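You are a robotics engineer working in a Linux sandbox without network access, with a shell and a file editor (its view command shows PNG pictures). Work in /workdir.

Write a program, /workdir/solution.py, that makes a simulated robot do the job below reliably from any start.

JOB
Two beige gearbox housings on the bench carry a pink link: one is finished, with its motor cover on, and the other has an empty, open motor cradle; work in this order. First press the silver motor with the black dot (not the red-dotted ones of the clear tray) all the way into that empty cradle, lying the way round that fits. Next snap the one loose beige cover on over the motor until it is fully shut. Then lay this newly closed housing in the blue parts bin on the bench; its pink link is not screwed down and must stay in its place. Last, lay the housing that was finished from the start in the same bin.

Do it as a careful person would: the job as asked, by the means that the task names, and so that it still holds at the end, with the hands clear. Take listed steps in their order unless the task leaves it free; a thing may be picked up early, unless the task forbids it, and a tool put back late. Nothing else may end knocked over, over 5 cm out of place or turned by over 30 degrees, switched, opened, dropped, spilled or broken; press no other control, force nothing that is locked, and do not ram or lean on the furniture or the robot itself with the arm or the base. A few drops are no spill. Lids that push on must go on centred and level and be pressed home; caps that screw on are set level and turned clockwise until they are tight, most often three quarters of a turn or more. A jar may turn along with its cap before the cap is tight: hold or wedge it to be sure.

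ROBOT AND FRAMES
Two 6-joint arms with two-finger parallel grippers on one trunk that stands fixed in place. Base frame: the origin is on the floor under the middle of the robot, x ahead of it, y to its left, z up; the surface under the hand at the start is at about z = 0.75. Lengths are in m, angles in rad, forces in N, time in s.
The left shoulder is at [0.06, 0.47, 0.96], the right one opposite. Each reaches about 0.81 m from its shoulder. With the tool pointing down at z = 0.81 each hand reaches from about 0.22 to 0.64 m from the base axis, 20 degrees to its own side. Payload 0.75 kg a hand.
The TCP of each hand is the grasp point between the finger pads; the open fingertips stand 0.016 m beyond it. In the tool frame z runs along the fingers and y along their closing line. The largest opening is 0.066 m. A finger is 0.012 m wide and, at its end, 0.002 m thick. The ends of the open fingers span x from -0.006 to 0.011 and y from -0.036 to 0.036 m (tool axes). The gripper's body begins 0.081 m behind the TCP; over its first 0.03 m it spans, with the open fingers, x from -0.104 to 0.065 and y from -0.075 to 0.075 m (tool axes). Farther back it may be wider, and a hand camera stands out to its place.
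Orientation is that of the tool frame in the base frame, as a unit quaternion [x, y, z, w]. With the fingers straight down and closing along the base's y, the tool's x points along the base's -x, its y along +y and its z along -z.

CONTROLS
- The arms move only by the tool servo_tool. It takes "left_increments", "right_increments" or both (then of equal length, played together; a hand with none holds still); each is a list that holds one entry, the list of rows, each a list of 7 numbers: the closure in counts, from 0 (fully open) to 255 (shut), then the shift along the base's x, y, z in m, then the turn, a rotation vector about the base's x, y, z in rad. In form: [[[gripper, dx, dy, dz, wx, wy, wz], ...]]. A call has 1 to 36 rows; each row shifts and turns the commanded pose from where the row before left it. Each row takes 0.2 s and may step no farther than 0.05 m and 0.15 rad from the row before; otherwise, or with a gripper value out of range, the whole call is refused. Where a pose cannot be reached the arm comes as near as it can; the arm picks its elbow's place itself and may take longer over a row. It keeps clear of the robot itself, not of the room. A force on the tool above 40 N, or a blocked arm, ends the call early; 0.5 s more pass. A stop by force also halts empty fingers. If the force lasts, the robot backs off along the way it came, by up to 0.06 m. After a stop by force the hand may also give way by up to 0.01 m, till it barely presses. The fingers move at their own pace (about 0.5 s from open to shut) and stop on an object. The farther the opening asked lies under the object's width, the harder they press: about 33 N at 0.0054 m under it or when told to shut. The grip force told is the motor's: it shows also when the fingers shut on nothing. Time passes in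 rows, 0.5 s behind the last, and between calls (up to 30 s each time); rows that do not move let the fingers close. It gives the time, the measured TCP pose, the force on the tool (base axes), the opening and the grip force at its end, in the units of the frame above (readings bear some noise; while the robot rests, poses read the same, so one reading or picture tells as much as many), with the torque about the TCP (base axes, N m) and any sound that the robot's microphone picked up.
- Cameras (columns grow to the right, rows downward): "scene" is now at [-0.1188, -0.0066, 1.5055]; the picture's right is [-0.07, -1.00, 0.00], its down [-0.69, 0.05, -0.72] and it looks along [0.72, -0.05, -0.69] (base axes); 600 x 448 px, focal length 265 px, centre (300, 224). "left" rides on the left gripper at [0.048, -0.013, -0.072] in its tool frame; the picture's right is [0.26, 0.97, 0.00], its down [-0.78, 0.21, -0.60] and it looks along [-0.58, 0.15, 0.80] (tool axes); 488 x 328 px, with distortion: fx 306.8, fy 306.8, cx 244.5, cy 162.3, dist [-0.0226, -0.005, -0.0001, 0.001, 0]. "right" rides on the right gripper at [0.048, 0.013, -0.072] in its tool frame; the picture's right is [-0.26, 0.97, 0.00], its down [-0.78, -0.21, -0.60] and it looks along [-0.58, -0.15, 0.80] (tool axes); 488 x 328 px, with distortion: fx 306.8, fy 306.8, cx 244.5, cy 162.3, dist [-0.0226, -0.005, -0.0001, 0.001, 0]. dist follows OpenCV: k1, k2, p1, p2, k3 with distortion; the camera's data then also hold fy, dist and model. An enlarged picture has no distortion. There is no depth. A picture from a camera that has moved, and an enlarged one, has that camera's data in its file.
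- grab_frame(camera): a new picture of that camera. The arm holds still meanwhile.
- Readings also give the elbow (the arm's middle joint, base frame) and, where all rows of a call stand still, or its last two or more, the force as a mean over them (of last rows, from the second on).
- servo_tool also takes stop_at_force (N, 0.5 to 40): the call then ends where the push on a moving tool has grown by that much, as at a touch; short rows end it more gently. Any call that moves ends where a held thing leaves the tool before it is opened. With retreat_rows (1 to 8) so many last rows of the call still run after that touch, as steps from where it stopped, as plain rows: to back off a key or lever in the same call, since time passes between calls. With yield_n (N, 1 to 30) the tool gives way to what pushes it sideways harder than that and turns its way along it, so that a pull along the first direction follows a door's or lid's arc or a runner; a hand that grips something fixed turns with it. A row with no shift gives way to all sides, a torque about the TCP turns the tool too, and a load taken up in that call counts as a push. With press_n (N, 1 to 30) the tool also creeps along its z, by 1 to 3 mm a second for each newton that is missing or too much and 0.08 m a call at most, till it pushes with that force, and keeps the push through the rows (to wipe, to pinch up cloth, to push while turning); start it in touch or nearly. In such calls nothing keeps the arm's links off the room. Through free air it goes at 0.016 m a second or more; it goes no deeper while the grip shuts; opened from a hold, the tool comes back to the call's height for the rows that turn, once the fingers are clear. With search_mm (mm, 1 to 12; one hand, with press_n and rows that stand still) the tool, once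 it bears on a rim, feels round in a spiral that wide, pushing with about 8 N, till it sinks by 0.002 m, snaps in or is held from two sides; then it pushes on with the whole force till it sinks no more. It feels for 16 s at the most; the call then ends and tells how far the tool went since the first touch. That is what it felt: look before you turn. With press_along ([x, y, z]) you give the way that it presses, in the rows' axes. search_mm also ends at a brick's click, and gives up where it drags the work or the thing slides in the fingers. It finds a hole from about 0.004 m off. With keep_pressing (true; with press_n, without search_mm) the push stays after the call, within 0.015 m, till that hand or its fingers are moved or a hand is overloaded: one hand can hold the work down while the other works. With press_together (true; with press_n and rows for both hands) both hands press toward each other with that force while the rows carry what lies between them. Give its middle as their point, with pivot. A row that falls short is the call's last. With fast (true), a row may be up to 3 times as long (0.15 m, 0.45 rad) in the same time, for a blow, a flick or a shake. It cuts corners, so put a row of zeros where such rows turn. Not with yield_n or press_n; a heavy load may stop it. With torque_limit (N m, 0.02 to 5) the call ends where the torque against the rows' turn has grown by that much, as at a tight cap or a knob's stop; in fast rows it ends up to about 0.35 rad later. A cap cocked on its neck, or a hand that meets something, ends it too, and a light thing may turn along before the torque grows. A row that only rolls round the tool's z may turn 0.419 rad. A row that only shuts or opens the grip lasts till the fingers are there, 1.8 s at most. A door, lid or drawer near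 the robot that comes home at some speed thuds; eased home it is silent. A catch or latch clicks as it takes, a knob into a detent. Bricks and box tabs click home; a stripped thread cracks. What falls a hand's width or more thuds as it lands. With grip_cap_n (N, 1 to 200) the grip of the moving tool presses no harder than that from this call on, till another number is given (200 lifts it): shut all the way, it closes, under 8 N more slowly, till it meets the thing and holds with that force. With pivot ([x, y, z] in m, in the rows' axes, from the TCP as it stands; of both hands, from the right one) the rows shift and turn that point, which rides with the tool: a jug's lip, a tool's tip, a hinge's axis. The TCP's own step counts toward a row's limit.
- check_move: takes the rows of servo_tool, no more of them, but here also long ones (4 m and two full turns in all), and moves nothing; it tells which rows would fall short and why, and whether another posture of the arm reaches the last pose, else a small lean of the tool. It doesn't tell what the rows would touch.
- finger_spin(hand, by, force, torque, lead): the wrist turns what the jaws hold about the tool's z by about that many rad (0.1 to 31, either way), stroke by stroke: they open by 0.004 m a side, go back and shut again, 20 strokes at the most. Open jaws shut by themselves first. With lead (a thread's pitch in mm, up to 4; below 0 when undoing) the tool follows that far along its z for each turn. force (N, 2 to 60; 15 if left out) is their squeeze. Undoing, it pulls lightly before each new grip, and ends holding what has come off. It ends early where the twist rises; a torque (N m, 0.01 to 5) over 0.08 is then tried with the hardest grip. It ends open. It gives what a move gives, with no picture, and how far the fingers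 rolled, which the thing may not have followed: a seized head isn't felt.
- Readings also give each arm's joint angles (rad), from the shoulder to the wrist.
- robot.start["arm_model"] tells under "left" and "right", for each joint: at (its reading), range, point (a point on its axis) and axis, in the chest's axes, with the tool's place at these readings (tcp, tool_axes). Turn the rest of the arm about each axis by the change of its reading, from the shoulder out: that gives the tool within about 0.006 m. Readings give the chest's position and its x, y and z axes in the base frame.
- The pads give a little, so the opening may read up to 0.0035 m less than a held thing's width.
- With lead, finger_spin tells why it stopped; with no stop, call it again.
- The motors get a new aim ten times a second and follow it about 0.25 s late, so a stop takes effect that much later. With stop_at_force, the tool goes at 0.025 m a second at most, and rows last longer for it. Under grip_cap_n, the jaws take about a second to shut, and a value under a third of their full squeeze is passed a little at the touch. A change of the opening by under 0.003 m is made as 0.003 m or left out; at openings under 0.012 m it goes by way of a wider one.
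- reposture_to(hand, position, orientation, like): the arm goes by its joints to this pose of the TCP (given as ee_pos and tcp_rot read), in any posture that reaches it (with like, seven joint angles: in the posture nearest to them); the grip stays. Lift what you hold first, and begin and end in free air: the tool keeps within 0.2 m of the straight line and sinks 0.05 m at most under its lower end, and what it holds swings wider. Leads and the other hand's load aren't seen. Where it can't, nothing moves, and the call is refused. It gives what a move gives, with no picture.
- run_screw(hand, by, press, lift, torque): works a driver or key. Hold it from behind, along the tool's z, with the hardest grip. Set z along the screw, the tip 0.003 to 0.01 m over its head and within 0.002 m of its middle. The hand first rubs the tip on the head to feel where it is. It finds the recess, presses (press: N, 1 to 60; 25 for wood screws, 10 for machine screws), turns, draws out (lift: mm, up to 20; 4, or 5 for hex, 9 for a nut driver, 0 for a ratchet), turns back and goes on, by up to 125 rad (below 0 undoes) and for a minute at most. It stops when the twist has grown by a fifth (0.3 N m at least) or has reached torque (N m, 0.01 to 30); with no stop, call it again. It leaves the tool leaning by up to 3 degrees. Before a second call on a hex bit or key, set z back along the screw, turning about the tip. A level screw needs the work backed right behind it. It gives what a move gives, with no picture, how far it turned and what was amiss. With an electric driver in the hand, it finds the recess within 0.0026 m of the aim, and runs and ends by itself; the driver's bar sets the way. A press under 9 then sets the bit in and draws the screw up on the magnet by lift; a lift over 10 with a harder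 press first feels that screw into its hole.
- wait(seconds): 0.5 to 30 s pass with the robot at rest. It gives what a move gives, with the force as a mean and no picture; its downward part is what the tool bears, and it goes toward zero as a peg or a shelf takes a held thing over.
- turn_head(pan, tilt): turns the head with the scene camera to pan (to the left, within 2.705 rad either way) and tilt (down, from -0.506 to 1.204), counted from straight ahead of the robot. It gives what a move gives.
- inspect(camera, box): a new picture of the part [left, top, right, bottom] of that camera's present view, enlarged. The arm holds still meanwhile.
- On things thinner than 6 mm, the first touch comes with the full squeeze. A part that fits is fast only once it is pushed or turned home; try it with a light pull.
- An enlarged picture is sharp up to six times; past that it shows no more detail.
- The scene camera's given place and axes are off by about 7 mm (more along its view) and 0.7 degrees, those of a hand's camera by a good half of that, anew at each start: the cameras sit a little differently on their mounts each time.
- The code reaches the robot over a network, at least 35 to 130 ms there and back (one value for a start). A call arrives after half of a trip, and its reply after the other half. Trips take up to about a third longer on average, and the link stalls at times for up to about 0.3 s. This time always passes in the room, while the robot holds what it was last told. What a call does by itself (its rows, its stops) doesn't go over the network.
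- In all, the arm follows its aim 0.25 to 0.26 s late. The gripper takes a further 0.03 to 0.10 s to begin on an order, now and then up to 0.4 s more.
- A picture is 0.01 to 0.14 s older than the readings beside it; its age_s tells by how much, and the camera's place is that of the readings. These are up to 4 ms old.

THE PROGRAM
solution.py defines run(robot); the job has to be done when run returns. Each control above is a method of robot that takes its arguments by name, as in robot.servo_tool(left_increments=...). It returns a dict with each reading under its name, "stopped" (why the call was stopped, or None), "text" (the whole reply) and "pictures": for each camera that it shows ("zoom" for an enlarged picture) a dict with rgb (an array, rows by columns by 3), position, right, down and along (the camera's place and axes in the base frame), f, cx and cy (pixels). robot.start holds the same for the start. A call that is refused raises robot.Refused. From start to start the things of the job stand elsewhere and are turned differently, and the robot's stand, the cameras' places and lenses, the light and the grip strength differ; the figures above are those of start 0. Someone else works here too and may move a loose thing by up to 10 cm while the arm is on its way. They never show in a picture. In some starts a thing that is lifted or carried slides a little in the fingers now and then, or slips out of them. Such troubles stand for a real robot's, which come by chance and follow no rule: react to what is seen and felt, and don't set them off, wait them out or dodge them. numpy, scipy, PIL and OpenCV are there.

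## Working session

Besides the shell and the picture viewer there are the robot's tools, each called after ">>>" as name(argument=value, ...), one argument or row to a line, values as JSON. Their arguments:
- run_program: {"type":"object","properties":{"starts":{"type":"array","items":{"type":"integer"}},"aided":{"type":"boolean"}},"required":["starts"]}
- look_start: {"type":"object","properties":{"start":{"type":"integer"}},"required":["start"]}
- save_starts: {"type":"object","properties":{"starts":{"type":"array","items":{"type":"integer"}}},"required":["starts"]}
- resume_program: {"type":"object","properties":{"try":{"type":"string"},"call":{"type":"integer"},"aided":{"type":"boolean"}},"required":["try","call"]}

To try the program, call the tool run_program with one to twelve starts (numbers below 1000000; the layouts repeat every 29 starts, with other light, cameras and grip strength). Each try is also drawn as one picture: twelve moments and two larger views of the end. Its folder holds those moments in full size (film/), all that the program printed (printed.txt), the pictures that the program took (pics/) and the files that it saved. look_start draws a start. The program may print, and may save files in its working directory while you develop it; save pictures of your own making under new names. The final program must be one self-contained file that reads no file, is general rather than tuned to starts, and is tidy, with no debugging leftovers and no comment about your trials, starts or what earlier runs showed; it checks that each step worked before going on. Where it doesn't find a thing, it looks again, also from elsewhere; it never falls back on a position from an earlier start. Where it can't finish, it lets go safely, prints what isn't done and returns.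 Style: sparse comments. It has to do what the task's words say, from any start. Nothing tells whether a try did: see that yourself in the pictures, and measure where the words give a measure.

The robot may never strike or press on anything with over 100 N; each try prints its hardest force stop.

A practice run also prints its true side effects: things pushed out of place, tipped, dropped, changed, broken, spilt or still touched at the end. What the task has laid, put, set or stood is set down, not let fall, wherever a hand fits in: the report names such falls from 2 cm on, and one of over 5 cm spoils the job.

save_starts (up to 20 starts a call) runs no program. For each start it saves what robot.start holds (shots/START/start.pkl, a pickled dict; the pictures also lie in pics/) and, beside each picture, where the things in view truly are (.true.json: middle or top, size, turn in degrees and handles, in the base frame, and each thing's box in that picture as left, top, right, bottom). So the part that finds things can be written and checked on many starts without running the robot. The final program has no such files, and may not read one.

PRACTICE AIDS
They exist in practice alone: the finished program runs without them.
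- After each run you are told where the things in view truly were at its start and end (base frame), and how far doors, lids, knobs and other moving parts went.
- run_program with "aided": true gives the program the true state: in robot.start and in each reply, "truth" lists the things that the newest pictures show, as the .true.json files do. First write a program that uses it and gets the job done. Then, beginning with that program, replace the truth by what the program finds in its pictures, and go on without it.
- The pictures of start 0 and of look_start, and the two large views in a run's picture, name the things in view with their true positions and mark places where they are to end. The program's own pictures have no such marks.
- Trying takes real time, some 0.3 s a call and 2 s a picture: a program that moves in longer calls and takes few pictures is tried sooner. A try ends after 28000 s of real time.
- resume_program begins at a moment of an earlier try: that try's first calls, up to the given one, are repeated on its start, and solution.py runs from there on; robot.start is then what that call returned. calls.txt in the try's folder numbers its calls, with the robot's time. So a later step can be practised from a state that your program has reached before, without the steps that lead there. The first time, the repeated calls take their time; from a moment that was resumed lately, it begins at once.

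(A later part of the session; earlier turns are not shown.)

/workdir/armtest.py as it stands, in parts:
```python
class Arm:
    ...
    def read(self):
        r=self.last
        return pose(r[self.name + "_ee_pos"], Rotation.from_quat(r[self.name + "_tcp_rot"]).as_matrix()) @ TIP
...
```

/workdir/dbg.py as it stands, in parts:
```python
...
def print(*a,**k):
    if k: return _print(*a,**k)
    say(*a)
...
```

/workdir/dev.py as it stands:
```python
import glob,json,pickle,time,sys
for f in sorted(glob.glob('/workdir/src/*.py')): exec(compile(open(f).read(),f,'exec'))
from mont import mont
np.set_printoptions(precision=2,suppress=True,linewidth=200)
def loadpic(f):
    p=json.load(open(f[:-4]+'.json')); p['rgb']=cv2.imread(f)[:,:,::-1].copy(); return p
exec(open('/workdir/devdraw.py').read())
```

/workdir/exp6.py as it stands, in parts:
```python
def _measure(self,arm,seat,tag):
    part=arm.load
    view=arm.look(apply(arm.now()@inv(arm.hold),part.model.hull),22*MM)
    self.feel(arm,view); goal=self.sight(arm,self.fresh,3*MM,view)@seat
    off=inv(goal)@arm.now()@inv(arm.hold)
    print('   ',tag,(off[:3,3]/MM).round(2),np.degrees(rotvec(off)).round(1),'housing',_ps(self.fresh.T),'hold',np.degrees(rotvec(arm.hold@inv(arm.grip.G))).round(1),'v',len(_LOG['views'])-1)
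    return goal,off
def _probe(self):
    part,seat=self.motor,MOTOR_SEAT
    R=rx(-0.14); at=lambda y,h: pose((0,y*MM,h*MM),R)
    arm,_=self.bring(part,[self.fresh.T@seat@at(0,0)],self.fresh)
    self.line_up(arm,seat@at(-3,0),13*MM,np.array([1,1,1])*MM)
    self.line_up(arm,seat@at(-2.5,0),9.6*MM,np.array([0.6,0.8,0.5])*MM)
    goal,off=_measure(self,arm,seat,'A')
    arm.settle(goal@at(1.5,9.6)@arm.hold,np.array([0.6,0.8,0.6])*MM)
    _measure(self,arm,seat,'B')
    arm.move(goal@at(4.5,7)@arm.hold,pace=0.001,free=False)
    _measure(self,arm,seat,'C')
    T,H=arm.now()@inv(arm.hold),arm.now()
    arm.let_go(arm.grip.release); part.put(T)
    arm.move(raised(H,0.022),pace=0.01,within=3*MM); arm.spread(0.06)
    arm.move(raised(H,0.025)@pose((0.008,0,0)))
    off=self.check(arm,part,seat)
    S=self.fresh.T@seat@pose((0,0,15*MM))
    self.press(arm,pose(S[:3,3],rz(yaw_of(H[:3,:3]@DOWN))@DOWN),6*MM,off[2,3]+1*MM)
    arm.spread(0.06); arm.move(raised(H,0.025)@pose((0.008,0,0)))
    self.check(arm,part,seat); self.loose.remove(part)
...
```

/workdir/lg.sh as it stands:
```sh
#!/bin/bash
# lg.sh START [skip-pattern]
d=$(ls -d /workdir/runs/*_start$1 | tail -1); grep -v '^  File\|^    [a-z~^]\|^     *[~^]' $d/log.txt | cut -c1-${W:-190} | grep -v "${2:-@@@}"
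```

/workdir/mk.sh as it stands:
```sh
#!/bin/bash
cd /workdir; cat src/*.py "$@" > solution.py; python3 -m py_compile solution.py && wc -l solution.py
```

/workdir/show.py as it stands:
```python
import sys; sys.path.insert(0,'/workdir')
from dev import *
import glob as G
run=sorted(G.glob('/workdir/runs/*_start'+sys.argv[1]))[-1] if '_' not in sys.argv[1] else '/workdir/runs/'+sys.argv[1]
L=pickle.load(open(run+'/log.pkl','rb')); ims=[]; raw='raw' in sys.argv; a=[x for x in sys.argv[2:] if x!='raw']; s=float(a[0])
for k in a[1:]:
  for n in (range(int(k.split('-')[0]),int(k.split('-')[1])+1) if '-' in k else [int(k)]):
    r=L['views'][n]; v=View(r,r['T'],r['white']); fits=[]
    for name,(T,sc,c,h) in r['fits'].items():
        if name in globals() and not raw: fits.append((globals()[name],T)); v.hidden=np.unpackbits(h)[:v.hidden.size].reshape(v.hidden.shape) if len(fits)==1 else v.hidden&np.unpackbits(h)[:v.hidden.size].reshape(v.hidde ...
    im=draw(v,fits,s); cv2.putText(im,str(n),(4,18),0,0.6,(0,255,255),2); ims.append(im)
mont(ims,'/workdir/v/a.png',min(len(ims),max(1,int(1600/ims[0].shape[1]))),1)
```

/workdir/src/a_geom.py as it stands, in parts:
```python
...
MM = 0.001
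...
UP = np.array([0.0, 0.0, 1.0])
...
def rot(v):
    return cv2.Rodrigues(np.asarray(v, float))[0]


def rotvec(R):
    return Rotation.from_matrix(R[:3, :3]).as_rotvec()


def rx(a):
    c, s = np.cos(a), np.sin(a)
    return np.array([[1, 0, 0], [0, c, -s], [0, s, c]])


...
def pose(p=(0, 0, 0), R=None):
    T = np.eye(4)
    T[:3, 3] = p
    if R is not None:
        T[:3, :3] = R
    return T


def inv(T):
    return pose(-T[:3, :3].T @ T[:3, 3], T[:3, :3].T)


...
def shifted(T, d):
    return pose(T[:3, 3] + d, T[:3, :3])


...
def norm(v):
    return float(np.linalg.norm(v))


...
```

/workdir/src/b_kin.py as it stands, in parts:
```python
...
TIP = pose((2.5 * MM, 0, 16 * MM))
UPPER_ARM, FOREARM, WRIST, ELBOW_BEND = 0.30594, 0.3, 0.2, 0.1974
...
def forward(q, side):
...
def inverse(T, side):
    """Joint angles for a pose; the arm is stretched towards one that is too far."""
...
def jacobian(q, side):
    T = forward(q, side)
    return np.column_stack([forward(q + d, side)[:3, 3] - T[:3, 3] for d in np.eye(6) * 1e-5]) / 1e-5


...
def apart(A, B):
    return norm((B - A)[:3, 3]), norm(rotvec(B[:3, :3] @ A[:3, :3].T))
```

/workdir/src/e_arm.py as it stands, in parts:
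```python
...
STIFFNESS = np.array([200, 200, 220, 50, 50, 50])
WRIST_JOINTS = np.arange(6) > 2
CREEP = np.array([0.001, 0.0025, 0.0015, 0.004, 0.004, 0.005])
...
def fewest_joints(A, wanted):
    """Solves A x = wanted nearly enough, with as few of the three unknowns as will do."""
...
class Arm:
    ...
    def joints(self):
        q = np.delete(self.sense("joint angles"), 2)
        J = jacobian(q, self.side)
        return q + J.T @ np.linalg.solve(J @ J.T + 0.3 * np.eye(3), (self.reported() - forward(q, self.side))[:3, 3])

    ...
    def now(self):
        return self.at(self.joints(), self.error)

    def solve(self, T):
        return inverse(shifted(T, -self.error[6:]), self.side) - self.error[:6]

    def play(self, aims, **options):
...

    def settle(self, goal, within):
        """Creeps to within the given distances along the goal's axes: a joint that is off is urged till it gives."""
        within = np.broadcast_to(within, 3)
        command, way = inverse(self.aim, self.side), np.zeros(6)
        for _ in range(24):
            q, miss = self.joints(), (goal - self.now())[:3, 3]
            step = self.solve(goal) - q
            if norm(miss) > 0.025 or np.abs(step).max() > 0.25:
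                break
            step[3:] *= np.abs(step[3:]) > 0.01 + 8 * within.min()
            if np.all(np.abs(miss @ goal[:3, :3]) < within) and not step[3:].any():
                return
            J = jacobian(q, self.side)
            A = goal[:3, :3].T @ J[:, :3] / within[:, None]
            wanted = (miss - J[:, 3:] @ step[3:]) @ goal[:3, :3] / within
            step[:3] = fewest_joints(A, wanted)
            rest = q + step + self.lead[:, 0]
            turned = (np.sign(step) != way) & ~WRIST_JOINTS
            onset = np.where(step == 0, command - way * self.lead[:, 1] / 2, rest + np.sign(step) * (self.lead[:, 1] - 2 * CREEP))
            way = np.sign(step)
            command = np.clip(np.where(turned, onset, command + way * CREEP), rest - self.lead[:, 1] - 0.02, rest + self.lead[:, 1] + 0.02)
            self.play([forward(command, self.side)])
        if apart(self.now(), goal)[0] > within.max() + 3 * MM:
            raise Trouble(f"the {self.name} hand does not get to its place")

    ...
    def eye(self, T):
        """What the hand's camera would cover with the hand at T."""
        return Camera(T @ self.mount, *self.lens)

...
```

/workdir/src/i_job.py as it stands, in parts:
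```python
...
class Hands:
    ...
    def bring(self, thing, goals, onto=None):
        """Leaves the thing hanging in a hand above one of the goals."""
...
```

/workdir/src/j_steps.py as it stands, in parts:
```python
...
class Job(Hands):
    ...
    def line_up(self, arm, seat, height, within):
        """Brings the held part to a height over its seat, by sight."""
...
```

```bash
cd /workdir && python3 - <<'EOF'
s=open('src/e_arm.py').read()
a=s.index("        command, way = inverse(self.aim"); b=s.index("        if apart(self.now(), goal)[0] > within.max()")
s=s[:a]+'''        way = np.zeros(6)
        for _ in range(24):
            q, miss = self.joints(), (goal - self.now())[:3, 3]
            step = self.solve(goal) - q
            if norm(miss) > 0.025 or np.abs(step).max() > 0.25:
                break
            step[3:] *= np.abs(step[3:]) > 0.01 + 6 * within.min()
            if np.all(np.abs(miss @ goal[:3, :3]) < within) and not step[3:].any():
                break
            J = goal[:3, :3].T @ jacobian(q, self.side) / within[:, None]
            step[:3] = fewest_joints(J[:, :3], miss @ goal[:3, :3] / within - J[:, 3:] @ step[3:])
            change, way = np.sign(step) - way, np.sign(step)
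            if np.abs(inverse(self.aim, self.side) - q - step - self.lead[:, 0]).max() > 0.06:
                break
            self.urge(np.where(change, change * PRELOAD + 0.8 * step, way * CREEP))
        if way.any():
            self.urge(-way * PRELOAD)
'''+s[b:]
s=s.replace('''    def settle(self''','''    def urge(self, change, rows=1):
        command = inverse(self.aim, self.side)
        self.play([forward(command + change * min(k / rows, 1), self.side) for k in range(1, rows + 2)])

    def sinking(self):
        """The tip's way for each unit of depth when the shoulder alone lowers it."""
        way = jacobian(self.joints(), self.side)[:, 1]
        return way / -way[2]

    def sink(self, depth):
        """Lowers the tip by the shoulder alone, which keeps its way straight; gives up at a light push."""
        level, shoulder_only = self.now()[2, 3] - depth, np.eye(6)[1]
        lever = -jacobian(self.joints(), self.side)[2, 1]
        self.urge(shoulder_only * (PRELOAD[1] + max(0, depth - 2 * MM) / lever), 3)
        for _ in range(14):
            if self.now()[2, 3] < level + 0.5 * MM:
                break
            self.urge(shoulder_only * 0.8 * MM / lever)
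        self.urge(-shoulder_only * PRELOAD[1])

    def swung(self, T, shift):
        """The pose that the wrist alone makes of T to shift the tip sideways."""
        lever = T[:3, :3] @ (TIP[:3, 3] + UP * WRIST)
        axis = np.cross(UP, shift) / lever[2]
        return pose(T[:3, 3] + (rot(axis) - np.eye(3)) @ lever, rot(axis) @ T[:3, :3])

    def swing(self, shift):
        start, way = self.now()[:3, 3], shift / norm(shift)
        for _ in range(5):
            left = norm(shift) - (self.now()[:3, 3] - start) @ way
            if left < 0.6 * MM:
                break
            self.play([self.swung(self.aim, way * left * t) for t in (1 / 3, 2 / 3, 1, 1)])

    def settle(self''',1)
s=s.replace("WRIST_JOINTS =","PRELOAD = np.array([0.001, 0.013, 0.003, 0, 0, 0])\nWRIST_JOINTS =",1)
open('src/e_arm.py','w').write(s)
s=open('exp6.py').read()
a=s.index("    R=rx("); b=s.index("    T,H=arm.now()")
s=s[:a]+'''    arm,_=self.bring(part,[self.fresh.T@seat],self.fresh)
    s=np.sign(arm.sinking()@self.fresh.T[:3,1]); way=s*self.fresh.T[:3,1]
    print('    s',s,arm.sinking()@self.fresh.T[:3,:3])
    gate=self.fresh.T@seat@pose((0,0,9.5*MM),rx(-0.125*s))
    start=arm.swung(gate@arm.hold,-3*MM*way)
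    hover=shifted(start,-arm.sinking()*5*MM)
    self.line_up(arm,inv(self.fresh.T)@hover@inv(arm.hold),0,np.array([0.7,0.9,1.2])*MM)
    goal,off=_measure(self,arm,seat,'hover')
    arm.sink(arm.now()[2,3]-start[2,3]-0.3*MM)
    goal,off=_measure(self,arm,seat,'A')
    arm.swing(way*(2*MM-s*off[1,3]))
    goal,off=_measure(self,arm,seat,'B')
    arm.sink(off[2,3]-6.8*MM)
    goal,off=_measure(self,arm,seat,'C')
    if off[2,3]+12*MM*abs(rotvec(off)[0])<9.2*MM:
        arm.swing(-way*2.5*MM); _measure(self,arm,seat,'D')
        arm.swing(way*2.5*MM); _measure(self,arm,seat,'E')
'''+s[b:]
open('exp6.py','w').write(s)
EOF
./mk.sh dbg.py exp6.py
```

```text
1510 solution.py
```

>>> run_program(
  starts=[1,3],
)

```text
start 1: the program ran to its end; ended at 125 s after 78 calls; force stops 0; side effects: housing is still touched; suspect motor is still touched; picture: runs/027_start1/film.png
truly, at the start (base frame, m): black-dotted motor middle [0.249, -0.078, 0.757], turned 157.0 degrees; motor cradle of the housing with a loose link top [0.349, -0.103, 0.752], turned 1.0 degrees; housing with a loose link middle [0.366, -0.139, 0.761], turned 1.0 degrees; pin bin top [0.52, -0.01, 0.754], turned 90.0 degrees; closed motor housing middle [0.316, 0.22, 0.761], turned -80.0 degrees; motor cover middle [0.37, 0.1, 0.756], turned 90.0 degrees; crank link middle [0.335, 0.209, 0.767], turned -80.0 degrees; washer-head screw middle [0.332, 0.219, 0.766], turned -80.0 degrees; motor cover middle [0.357, 0.23, 0.767], turned -80.0 degrees; toy motor middle [0.349, 0.241, 0.759], turned -80.0 degrees; pin bin middle [0.52, -0.01, 0.787], turned 90.0 degrees; bare housing middle [0.511, 0.246, 0.761], turned 81.0 degrees; crank link middle [0.379, -0.122, 0.767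], turned 1.0 degrees; reject dish middle [0.49, -0.165, 0.762], turned 90.0 degrees; marker pen middle [0.56, -0.17, 0.759], turned 102.0 degrees; screw tray middle [0.565, 0.375, 0.758], turned 93.0 degrees
truly, at the end (base frame, m): black-dotted motor middle [0.349, -0.108, 0.765], turned 1.0 degrees; motor cradle of the housing with a loose link top [0.349, -0.108, 0.752], turned 2.0 degrees; housing with a loose link middle [0.365, -0.143, 0.761], turned 2.0 degrees; pin bin top [0.52, -0.01, 0.754], turned 90.0 degrees; closed motor housing middle [0.316, 0.22, 0.761], turned -80.0 degrees; reject dish middle [0.49, -0.165, 0.762], turned 90.0 degrees; pin bin middle [0.52, -0.01, 0.787], turned 90.0 degrees; motor cover middle [0.37, 0.1, 0.756], turned 90.0 degrees; marker pen middle [0.56, -0.17, 0.759], turned 102.0 degrees; bare housing middle [0.509, 0.497, 0.761], turned 94.0 degrees; toy motor middle [0.349, 0.241, 0.759], turned -80.0 degrees; motor cover middle [0.357, 0.23, 0.767], turned -80.0 degrees; washer-head screw middle [0.332, 0.219, 0.766], turned -80.0 degrees; bare housing middle [0.514, 0.565, 0.761], turned 87.0 degrees; crank link middle [0.335, 0.209, 0.767], turned -80.0 degrees; parts scale middle [0.545, -0.37, 0.759], turned 90.0 degrees
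EXC SystemError: holding

start 3: the program ran to its end; ended at 344 s after 245 calls; force stops 1, the hardest at 40 N; side effects: none; picture: runs/027_start3/film.png
truly, at the start (base frame, m): black-dotted motor middle [0.428, -0.084, 0.757], turned -148.0 degrees; motor cradle of the housing with a loose link top [0.339, -0.127, 0.752], turned -11.0 degrees; housing with a loose link middle [0.348, -0.165, 0.761], turned -11.0 degrees; pin bin top [0.57, -0.06, 0.754], turned 90.0 degrees; closed motor housing middle [0.292, 0.073, 0.761], turned 27.0 degrees; motor cover middle [0.27, 0.109, 0.767], turned 27.0 degrees; washer-head screw middle [0.288, 0.089, 0.766], turned 27.0 degrees; crank link middle [0.296, 0.094, 0.767], turned 27.0 degrees; toy motor middle [0.261, 0.098, 0.759], turned 27.0 degrees; crank link middle [0.364, -0.152, 0.767], turned -11.0 degrees; motor cover middle [0.42, 0.05, 0.756], turned 90.0 degrees; reject dish middle [0.54, -0.215, 0.762], turned 90.0 degrees; pin bin middle [0.57, -0.06, 0.787], turned 90.0 degrees; bare housing middle [0.561, 0.196, 0.761], turned 81.0 degrees; marker pen middle [0.61, -0.22, 0.759], turned 102.0 degrees
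truly, at the end (base frame, m): black-dotted motor middle [0.337, -0.133, 0.759], turned -11.0 degrees; motor cradle of the housing with a loose link top [0.337, -0.133, 0.752], turned -11.0 degrees; housing with a loose link middle [0.345, -0.172, 0.761], turned -11.0 degrees; pin bin top [0.57, -0.06, 0.754], turned 90.0 degrees; closed motor housing middle [0.292, 0.073, 0.761], turned 27.0 degrees; bare housing middle [0.559, 0.448, 0.761], turned 94.0 degrees; bare housing middle [0.564, 0.515, 0.761], turned 87.0 degrees; parts scale middle [0.595, -0.42, 0.759], turned 90.0 degrees; crank link middle [0.361, -0.159, 0.767], turned -12.0 degrees; steel pin middle [0.6, 0.355, 0.755], turned -100.0 degrees; motor cover middle [0.35, -0.13, 0.767], turned -10.0 degrees; reject dish middle [0.54, -0.215, 0.762], turned 90.0 degrees; screw tray middle [0.615, 0.325, 0.758], turned 93.0 degrees; rubber stamp middle [0.65, -0.57, 0.789], turned -180.0 degrees; motor cover middle [0.27, 0.109, 0.767], turned 27.0 degrees; ink pad middle [0.576, -0.675, 0.758], turned 90.0 degrees
truly, parts that move: parts scale tare button slides from 0 (shut) to 2 (open) mm: -0 at the start, -0 to -0 on the way, -0 at the end
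EXC <run_path>.Trouble: the housing with the loose link is not to be seen
```

```bash
cd /workdir && for s in 1 3; do ./lg.sh $s 'identify\|sight\|true_up\|feel\|route\|detour' | head -70; done
```

```text
  90.5 take motor width 0.0187 hold (-0.0 -1.2 5.8 | -86.8 t6.8) 
  96.9     s -1.0 [-0.25 -0.28 -1.  ]
  96.9    off [-1.83 -1.   16.86] [-7.9 -0.3 -0.2]
 102.2    off [ 0.58  0.43 -0.17] [ 0.   0.8 -0.1]
 102.2     hover [ 1.74  4.71 14.9 ] [7.6 0.9 0.2] housing (365.0 -129.4 750.0 | 1.9 t0.0) hold [-0.4 -0.8  0.1] v 24
 112.4     A [ 0.8   3.01 10.4 ] [7.2 1.2 0.1] housing (365.2 -129.5 750.2 | 2.1 t0.0) hold [-0.4 -0.8  0.1] v 25
 113.9     B [1.07 0.46 9.22] [ 6.   1.3 -0.5] housing (365.0 -131.9 750.0 | 2.5 t0.0) hold [-0.5 -0.9  0.2] v 26
 120.3     C [0.39 0.53 5.62] [ 5.1  1.7 -0. ] housing (364.4 -133.7 750.1 | 2.1 t0.0) hold [-0.1 -1.   0.1] v 27
 121.8     D [0.55 0.57 6.37] [6.  1.5 0.3] housing (364.8 -130.8 750.1 | 1.8 t0.0) hold [-0.1 -0.9  0. ] v 28
 124.6 the housing with the loose link is not where it was
 124.6 Traceback (most recent call last):
<run_path>.Trouble: the housing with the loose link is not where it was

During handling of the above exception, another exception occurred:

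Traceback (most recent call last):
SystemError: holding

  93.1 take motor width 0.0187 hold (0.2 0.0 4.9 | -10.6 t18.1) 
 122.7 take motor width 0.0187 hold (0.3 -0.7 5.8 | 43.3 t0.3) 
 127.5     s -1.0 [-0.18 -0.34 -1.  ]
 127.5    off [-0.41 -0.95 14.68] [-8.2  1.3 -0.2]
 134.0    off [ 0.06 -0.04  0.65] [ 0.2  0.3 -0.1]
 134.0     hover [ 0.97  4.6  15.58] [ 8.2  0.3 -0.1] housing (344.6 -167.8 750.1 | -10.7 t0.0) hold [-0.4 -0.2 -0.1] v 28
 139.4     A [-0.27  1.77 10.8 ] [ 7.5  0.6 -0. ] housing (344.6 -167.8 749.8 | -10.7 t0.0) hold [-0.2 -0.2 -0.1] v 29
 142.2     B [ 0.71 -0.75 10.65] [ 6.1  0.4 -0.6] housing (344.2 -169.3 749.9 | -10.4 t0.0) hold [ 0.  -0.1 -0.1] v 30
 148.5     C [ 0.66 -0.34  6.76] [ 5.4  0.2 -0.4] housing (342.6 -172.6 749.9 | -10.6 t0.0) hold [-0.   0.3  0. ] v 31
 151.3     D [ 0.5  -0.08  6.91] [ 6.9  0.4 -0.1] housing (343.7 -169.0 749.9 | -10.8 t0.0) hold [-0.6  0.2 -0.1] v 32
 154.1     E [ 0.51 -0.25  6.64] [ 5.7  0.4 -0.4] housing (342.4 -171.2 749.9 | -10.6 t0.0) hold [-0.1  0.2  0. ] v 33
 158.2    rests 0.91 [-0.2  -0.78  2.01] [-0.1  0.2 -0. ] v34 HOUSING_OPEN 0.92/181 MOTOR 0.91/301
 162.7    push 0 [-0.33  0.83 -0.61] [1.09, 0.91, 6.35] []
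 164.1 !! None ['heard: snap']
 164.1    push 3 [0.   0.83 0.72] [5.41, 7.36, 10.98] ['heard: snap']
 165.4    push 6 [-0.01  0.83  0.71] [7.21, 9.46, 14.06] []
 166.8    push 9 [0.41 1.07 0.89] [1.3, 2.25, 15.9] []
 168.1    push 12 [0.52 0.89 0.89] [-0.02, 0.24, 19.02] []
 169.5    push 15 [0.54 0.94 0.94] [0.01, 0.23, 21.54] []
 170.8    push 18 [0.36 1.42 1.01] [0.42, 1.56, 25.79] []
 172.2    push 21 [0.64 0.97 1.02] [3.8, 5.9, 29.35] []
 173.6    push 24 [0.57 1.36 1.11] [6.87, 10.3, 32.63] []
 177.4    rests 0.91 [-0.12 -0.53  0.84] [-0.1  0.3  0. ] v35 HOUSING_OPEN 0.94/222 MOTOR 0.91/280
 201.3 take cover width 0.0513 hold (-0.1 -7.0 6.6 | 88.8 t14.0) 
 238.5 take cover width 0.0513 hold (1.5 -7.0 7.9 | -111.1 t0.3) 
 242.3    off [ 0.71  0.57 14.21] [ 0.7  0.6 -0.8]
 248.9    off [ 0.38 -0.6   0.72] [-0.3 -0.3 -0.2]
 257.7    off [-0.35  0.64  0.54] [-0.6 -0.2  0.4]
 266.4    off [0.41 0.01 0.18] [-0.4 -0.1  0.3]
 267.6    opened [ 0.5   0.33 -0.18]
 270.4    rests 0.91 [ 0.3  -0.1  -0.55] [0.1 0.3 0.6] v45 HOUSING_OPEN 0.99/67 COVER 0.91/313
 276.1 !! None ['heard: snap']
 277.4    push 0 [ 0.79 -0.15 -0.24] [2.7, 3.26, 6.9] []
 278.8    push 3 [ 0.63 -0.27  0.01] [4.36, 5.43, 13.88] []
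 280.1    push 6 [ 0.65 -0.28  0.05] [4.58, 5.68, 16.69] []
 281.5    push 9 [ 0.65 -0.28  0.05] [4.45, 5.87, 17.89] []
 282.9    push 12 [ 1.   -0.03  0.18] [3.45, 3.98, 20.77] []
 284.2    push 15 [ 0.83 -0.16  0.33] [1.71, 2.83, 23.85] []
 285.6    push 18 [ 0.83 -0.12  0.34] [1.42, 2.53, 27.65] []
 286.9    push 21 [1.24 0.12 0.53] [3.61, 3.92, 30.59] []
 288.2 !! stopped in row 4 (right hand): the force on the tool passed its limit at 40 N (the readings are from after the stop); the commanded pose is now the measured one []
 288.2 the right arm stopped: stopped in row 4 (right hand): the force on the tool passed its limit at 40 N (the readings are from after the stop); the commanded pose is now the measured one
 343.9 Traceback (most recent call last):
<run_path>.Trouble: the right arm stopped: stopped in row 4 (right hand): the force on the tool passed its limit at 40 N (the readings are from after the stop); the commanded pose is now the

During handling of the above exception, another exception occurred:

Traceback (most recent call last):
<run_path>.Trouble: the housing with the loose link is not to be seen
```

```bash
cd /workdir && python3 - <<'EOF'
import pickle
L=pickle.load(open('runs/027_start3/log.pkl','rb'))
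for c,k,r,a in L['calls']:
    if 'snap' in r['text']: print({x:y for x,y in r.items() if not x.startswith(('left','right','chest','text'))})
EOF
python3 show.py 3 1.5 44 45
```

```text
{'stopped': None, 'time': 164.1, 'head pan, tilt': [0.051, 0.702], 'heard': 'snap'}
{'stopped': None, 'time': 276.1, 'head pan, tilt': [0.051, 0.702], 'heard': 'snap'}
```

View /workdir/v/a.png

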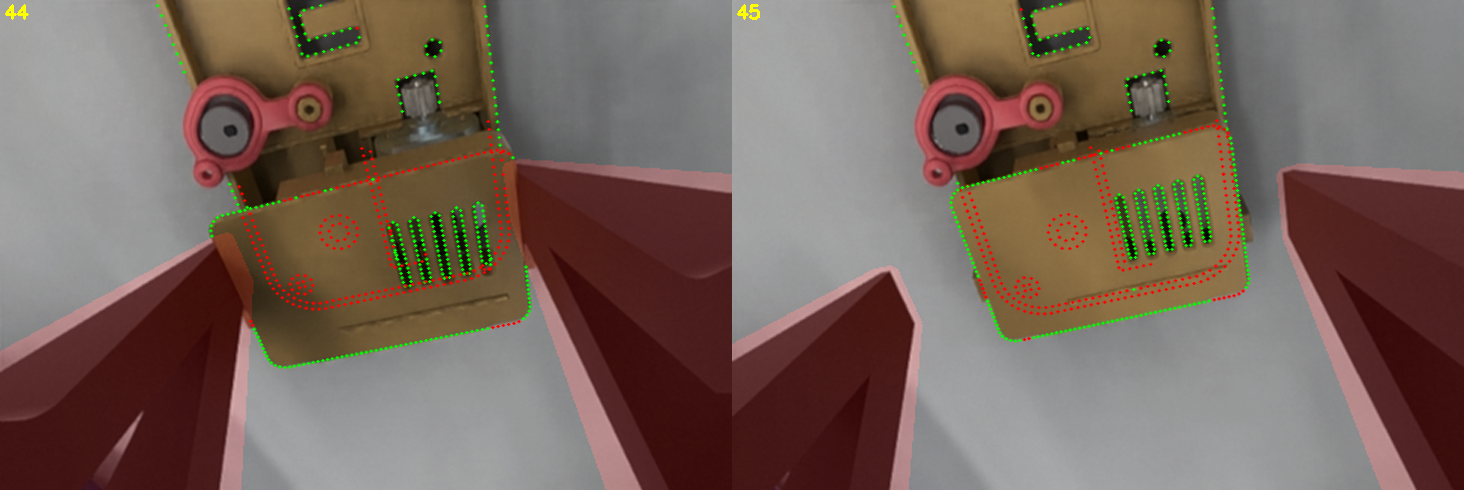

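```bash
cd /workdir && wc -l src/*.py dbg.py exp6.py && cat mk.sh && cat src/a_geom.py src/b_kin.py
```

```text
   97 src/a_geom.py
   53 src/b_kin.py
  232 src/c_fit.py
  117 src/d_models.py
  262 src/e_arm.py
   71 src/f_things.py
  102 src/g_plan.py
  169 src/h_survey.py
  206 src/i_job.py
  106 src/j_steps.py
   58 dbg.py
   37 exp6.py
 1510 total
#!/bin/bash
cd /workdir; cat src/*.py "$@" > solution.py; python3 -m py_compile solution.py && wc -l solution.py
import functools
import itertools

import cv2
import numpy as np
from scipy.optimize import least_squares
from scipy.spatial.transform import Rotation

MM = 0.001
BENCH = 0.75
UP = np.array([0.0, 0.0, 1.0])


class Trouble(Exception):
    pass


# ---------------------------------------------------------------- poses

def rot(v):
    return cv2.Rodrigues(np.asarray(v, float))[0]


def rotvec(R):
    return Rotation.from_matrix(R[:3, :3]).as_rotvec()


def rx(a):
    c, s = np.cos(a), np.sin(a)
    return np.array([[1, 0, 0], [0, c, -s], [0, s, c]])


def ry(a):
    c, s = np.cos(a), np.sin(a)
    return np.array([[c, 0, s], [0, 1, 0], [-s, 0, c]])


def rz(a):
    c, s = np.cos(a), np.sin(a)
    return np.array([[c, -s, 0], [s, c, 0], [0, 0, 1]])


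def pose(p=(0, 0, 0), R=None):
    T = np.eye(4)
    T[:3, 3] = p
    if R is not None:
        T[:3, :3] = R
    return T


def inv(T):
    return pose(-T[:3, :3].T @ T[:3, 3], T[:3, :3].T)


def apply(T, X):
    return np.asarray(X, float) @ T[:3, :3].T + T[:3, 3]


def shifted(T, d):
    return pose(T[:3, 3] + d, T[:3, :3])


def raised(T, h):
    return shifted(T, UP * h)


def lying(x, y, yaw):
    return pose((x, y, BENCH), rz(yaw))


def yaw_of(T):
    return np.arctan2(T[1, 0] - T[0, 1], T[0, 0] + T[1, 1])


def tilt_of(T):
    return np.arccos(np.clip(T[2, 2], -1, 1))


def levelled(T):
    return lying(T[0, 3], T[1, 3], yaw_of(T))


def norm(v):
    return float(np.linalg.norm(v))


def wrap(a):
    return (a + np.pi) % (2 * np.pi) - np.pi


def frame(x, y, z):
    u, _, v = np.linalg.svd(np.column_stack([x, y, z]))
    return u @ v


def box_corners(x, y, z):
    return np.array(list(itertools.product(x, y, z)), float) * MM


# ---------------------------------------------------------------- arm kinematics, for the point between the fingertips

SIDE = {"right": 1, "left": -1}
TIP = pose((2.5 * MM, 0, 16 * MM))
UPPER_ARM, FOREARM, WRIST, ELBOW_BEND = 0.30594, 0.3, 0.2, 0.1974
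LOWEST = np.array([-3.05, -1.81, 0.035, -3.05, -1.83, -3.05])
HIGHEST = np.array([3.05, 1.2217, 3.1, 3.05, 2.199, 3.05])
DOWN = np.diag([-1.0, 1.0, -1.0])


def shoulder(side):
    return np.array([0.06, -0.47 * side, 0.96])


def forward(q, side):
    a, b = q[1] + ELBOW_BEND, q[1] + q[2]
    swing = rz(side * q[0])
    wrist = shoulder(side) + swing @ [UPPER_ARM * np.sin(a) + FOREARM * np.sin(b), 0,
                                      UPPER_ARM * np.cos(a) + FOREARM * np.cos(b)]
    R = swing @ ry(b) @ rz(side * q[3]) @ ry(q[4]) @ rz(side * q[5])
    return pose(wrist + WRIST * R[:, 2], R) @ TIP


def inverse(T, side):
    """Joint angles for a pose; the arm is stretched towards one that is too far."""
    R = T[:3, :3]
    d = T[:3, 3] - R @ (TIP[:3, 3] + UP * WRIST) - shoulder(side)
    swing = np.arctan2(d[1], d[0])
    bend = np.arccos(np.clip((d @ d - UPPER_ARM ** 2 - FOREARM ** 2) / (2 * UPPER_ARM * FOREARM), -1, 1))
    a = np.arctan2(np.hypot(d[0], d[1]), d[2]) - np.arctan2(FOREARM * np.sin(bend), UPPER_ARM + FOREARM * np.cos(bend))
    M = (rz(swing) @ ry(a + bend)).T @ R
    return np.array([side * swing, a - ELBOW_BEND, bend + ELBOW_BEND, side * np.arctan2(M[1, 2], M[0, 2]),
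                     np.arccos(np.clip(M[2, 2], -1, 1)), side * np.arctan2(M[2, 1], -M[2, 0])])


def jacobian(q, side):
    T = forward(q, side)
    return np.column_stack([forward(q + d, side)[:3, 3] - T[:3, 3] for d in np.eye(6) * 1e-5]) / 1e-5


def leeway(q):
    """How far, in rad, a posture stays from the joints' limits and from a stretched elbow or wrist."""
    return min((q - LOWEST).min(), (HIGHEST - q).min(), q[2] - ELBOW_BEND - 0.2, q[4] - 0.25)


def blend(A, B, t):
    return pose(A[:3, 3] + t * (B - A)[:3, 3], rot(t * rotvec(B[:3, :3] @ A[:3, :3].T)) @ A[:3, :3])


def apart(A, B):
    return norm((B - A)[:3, 3]), norm(rotvec(B[:3, :3] @ A[:3, :3].T))
```

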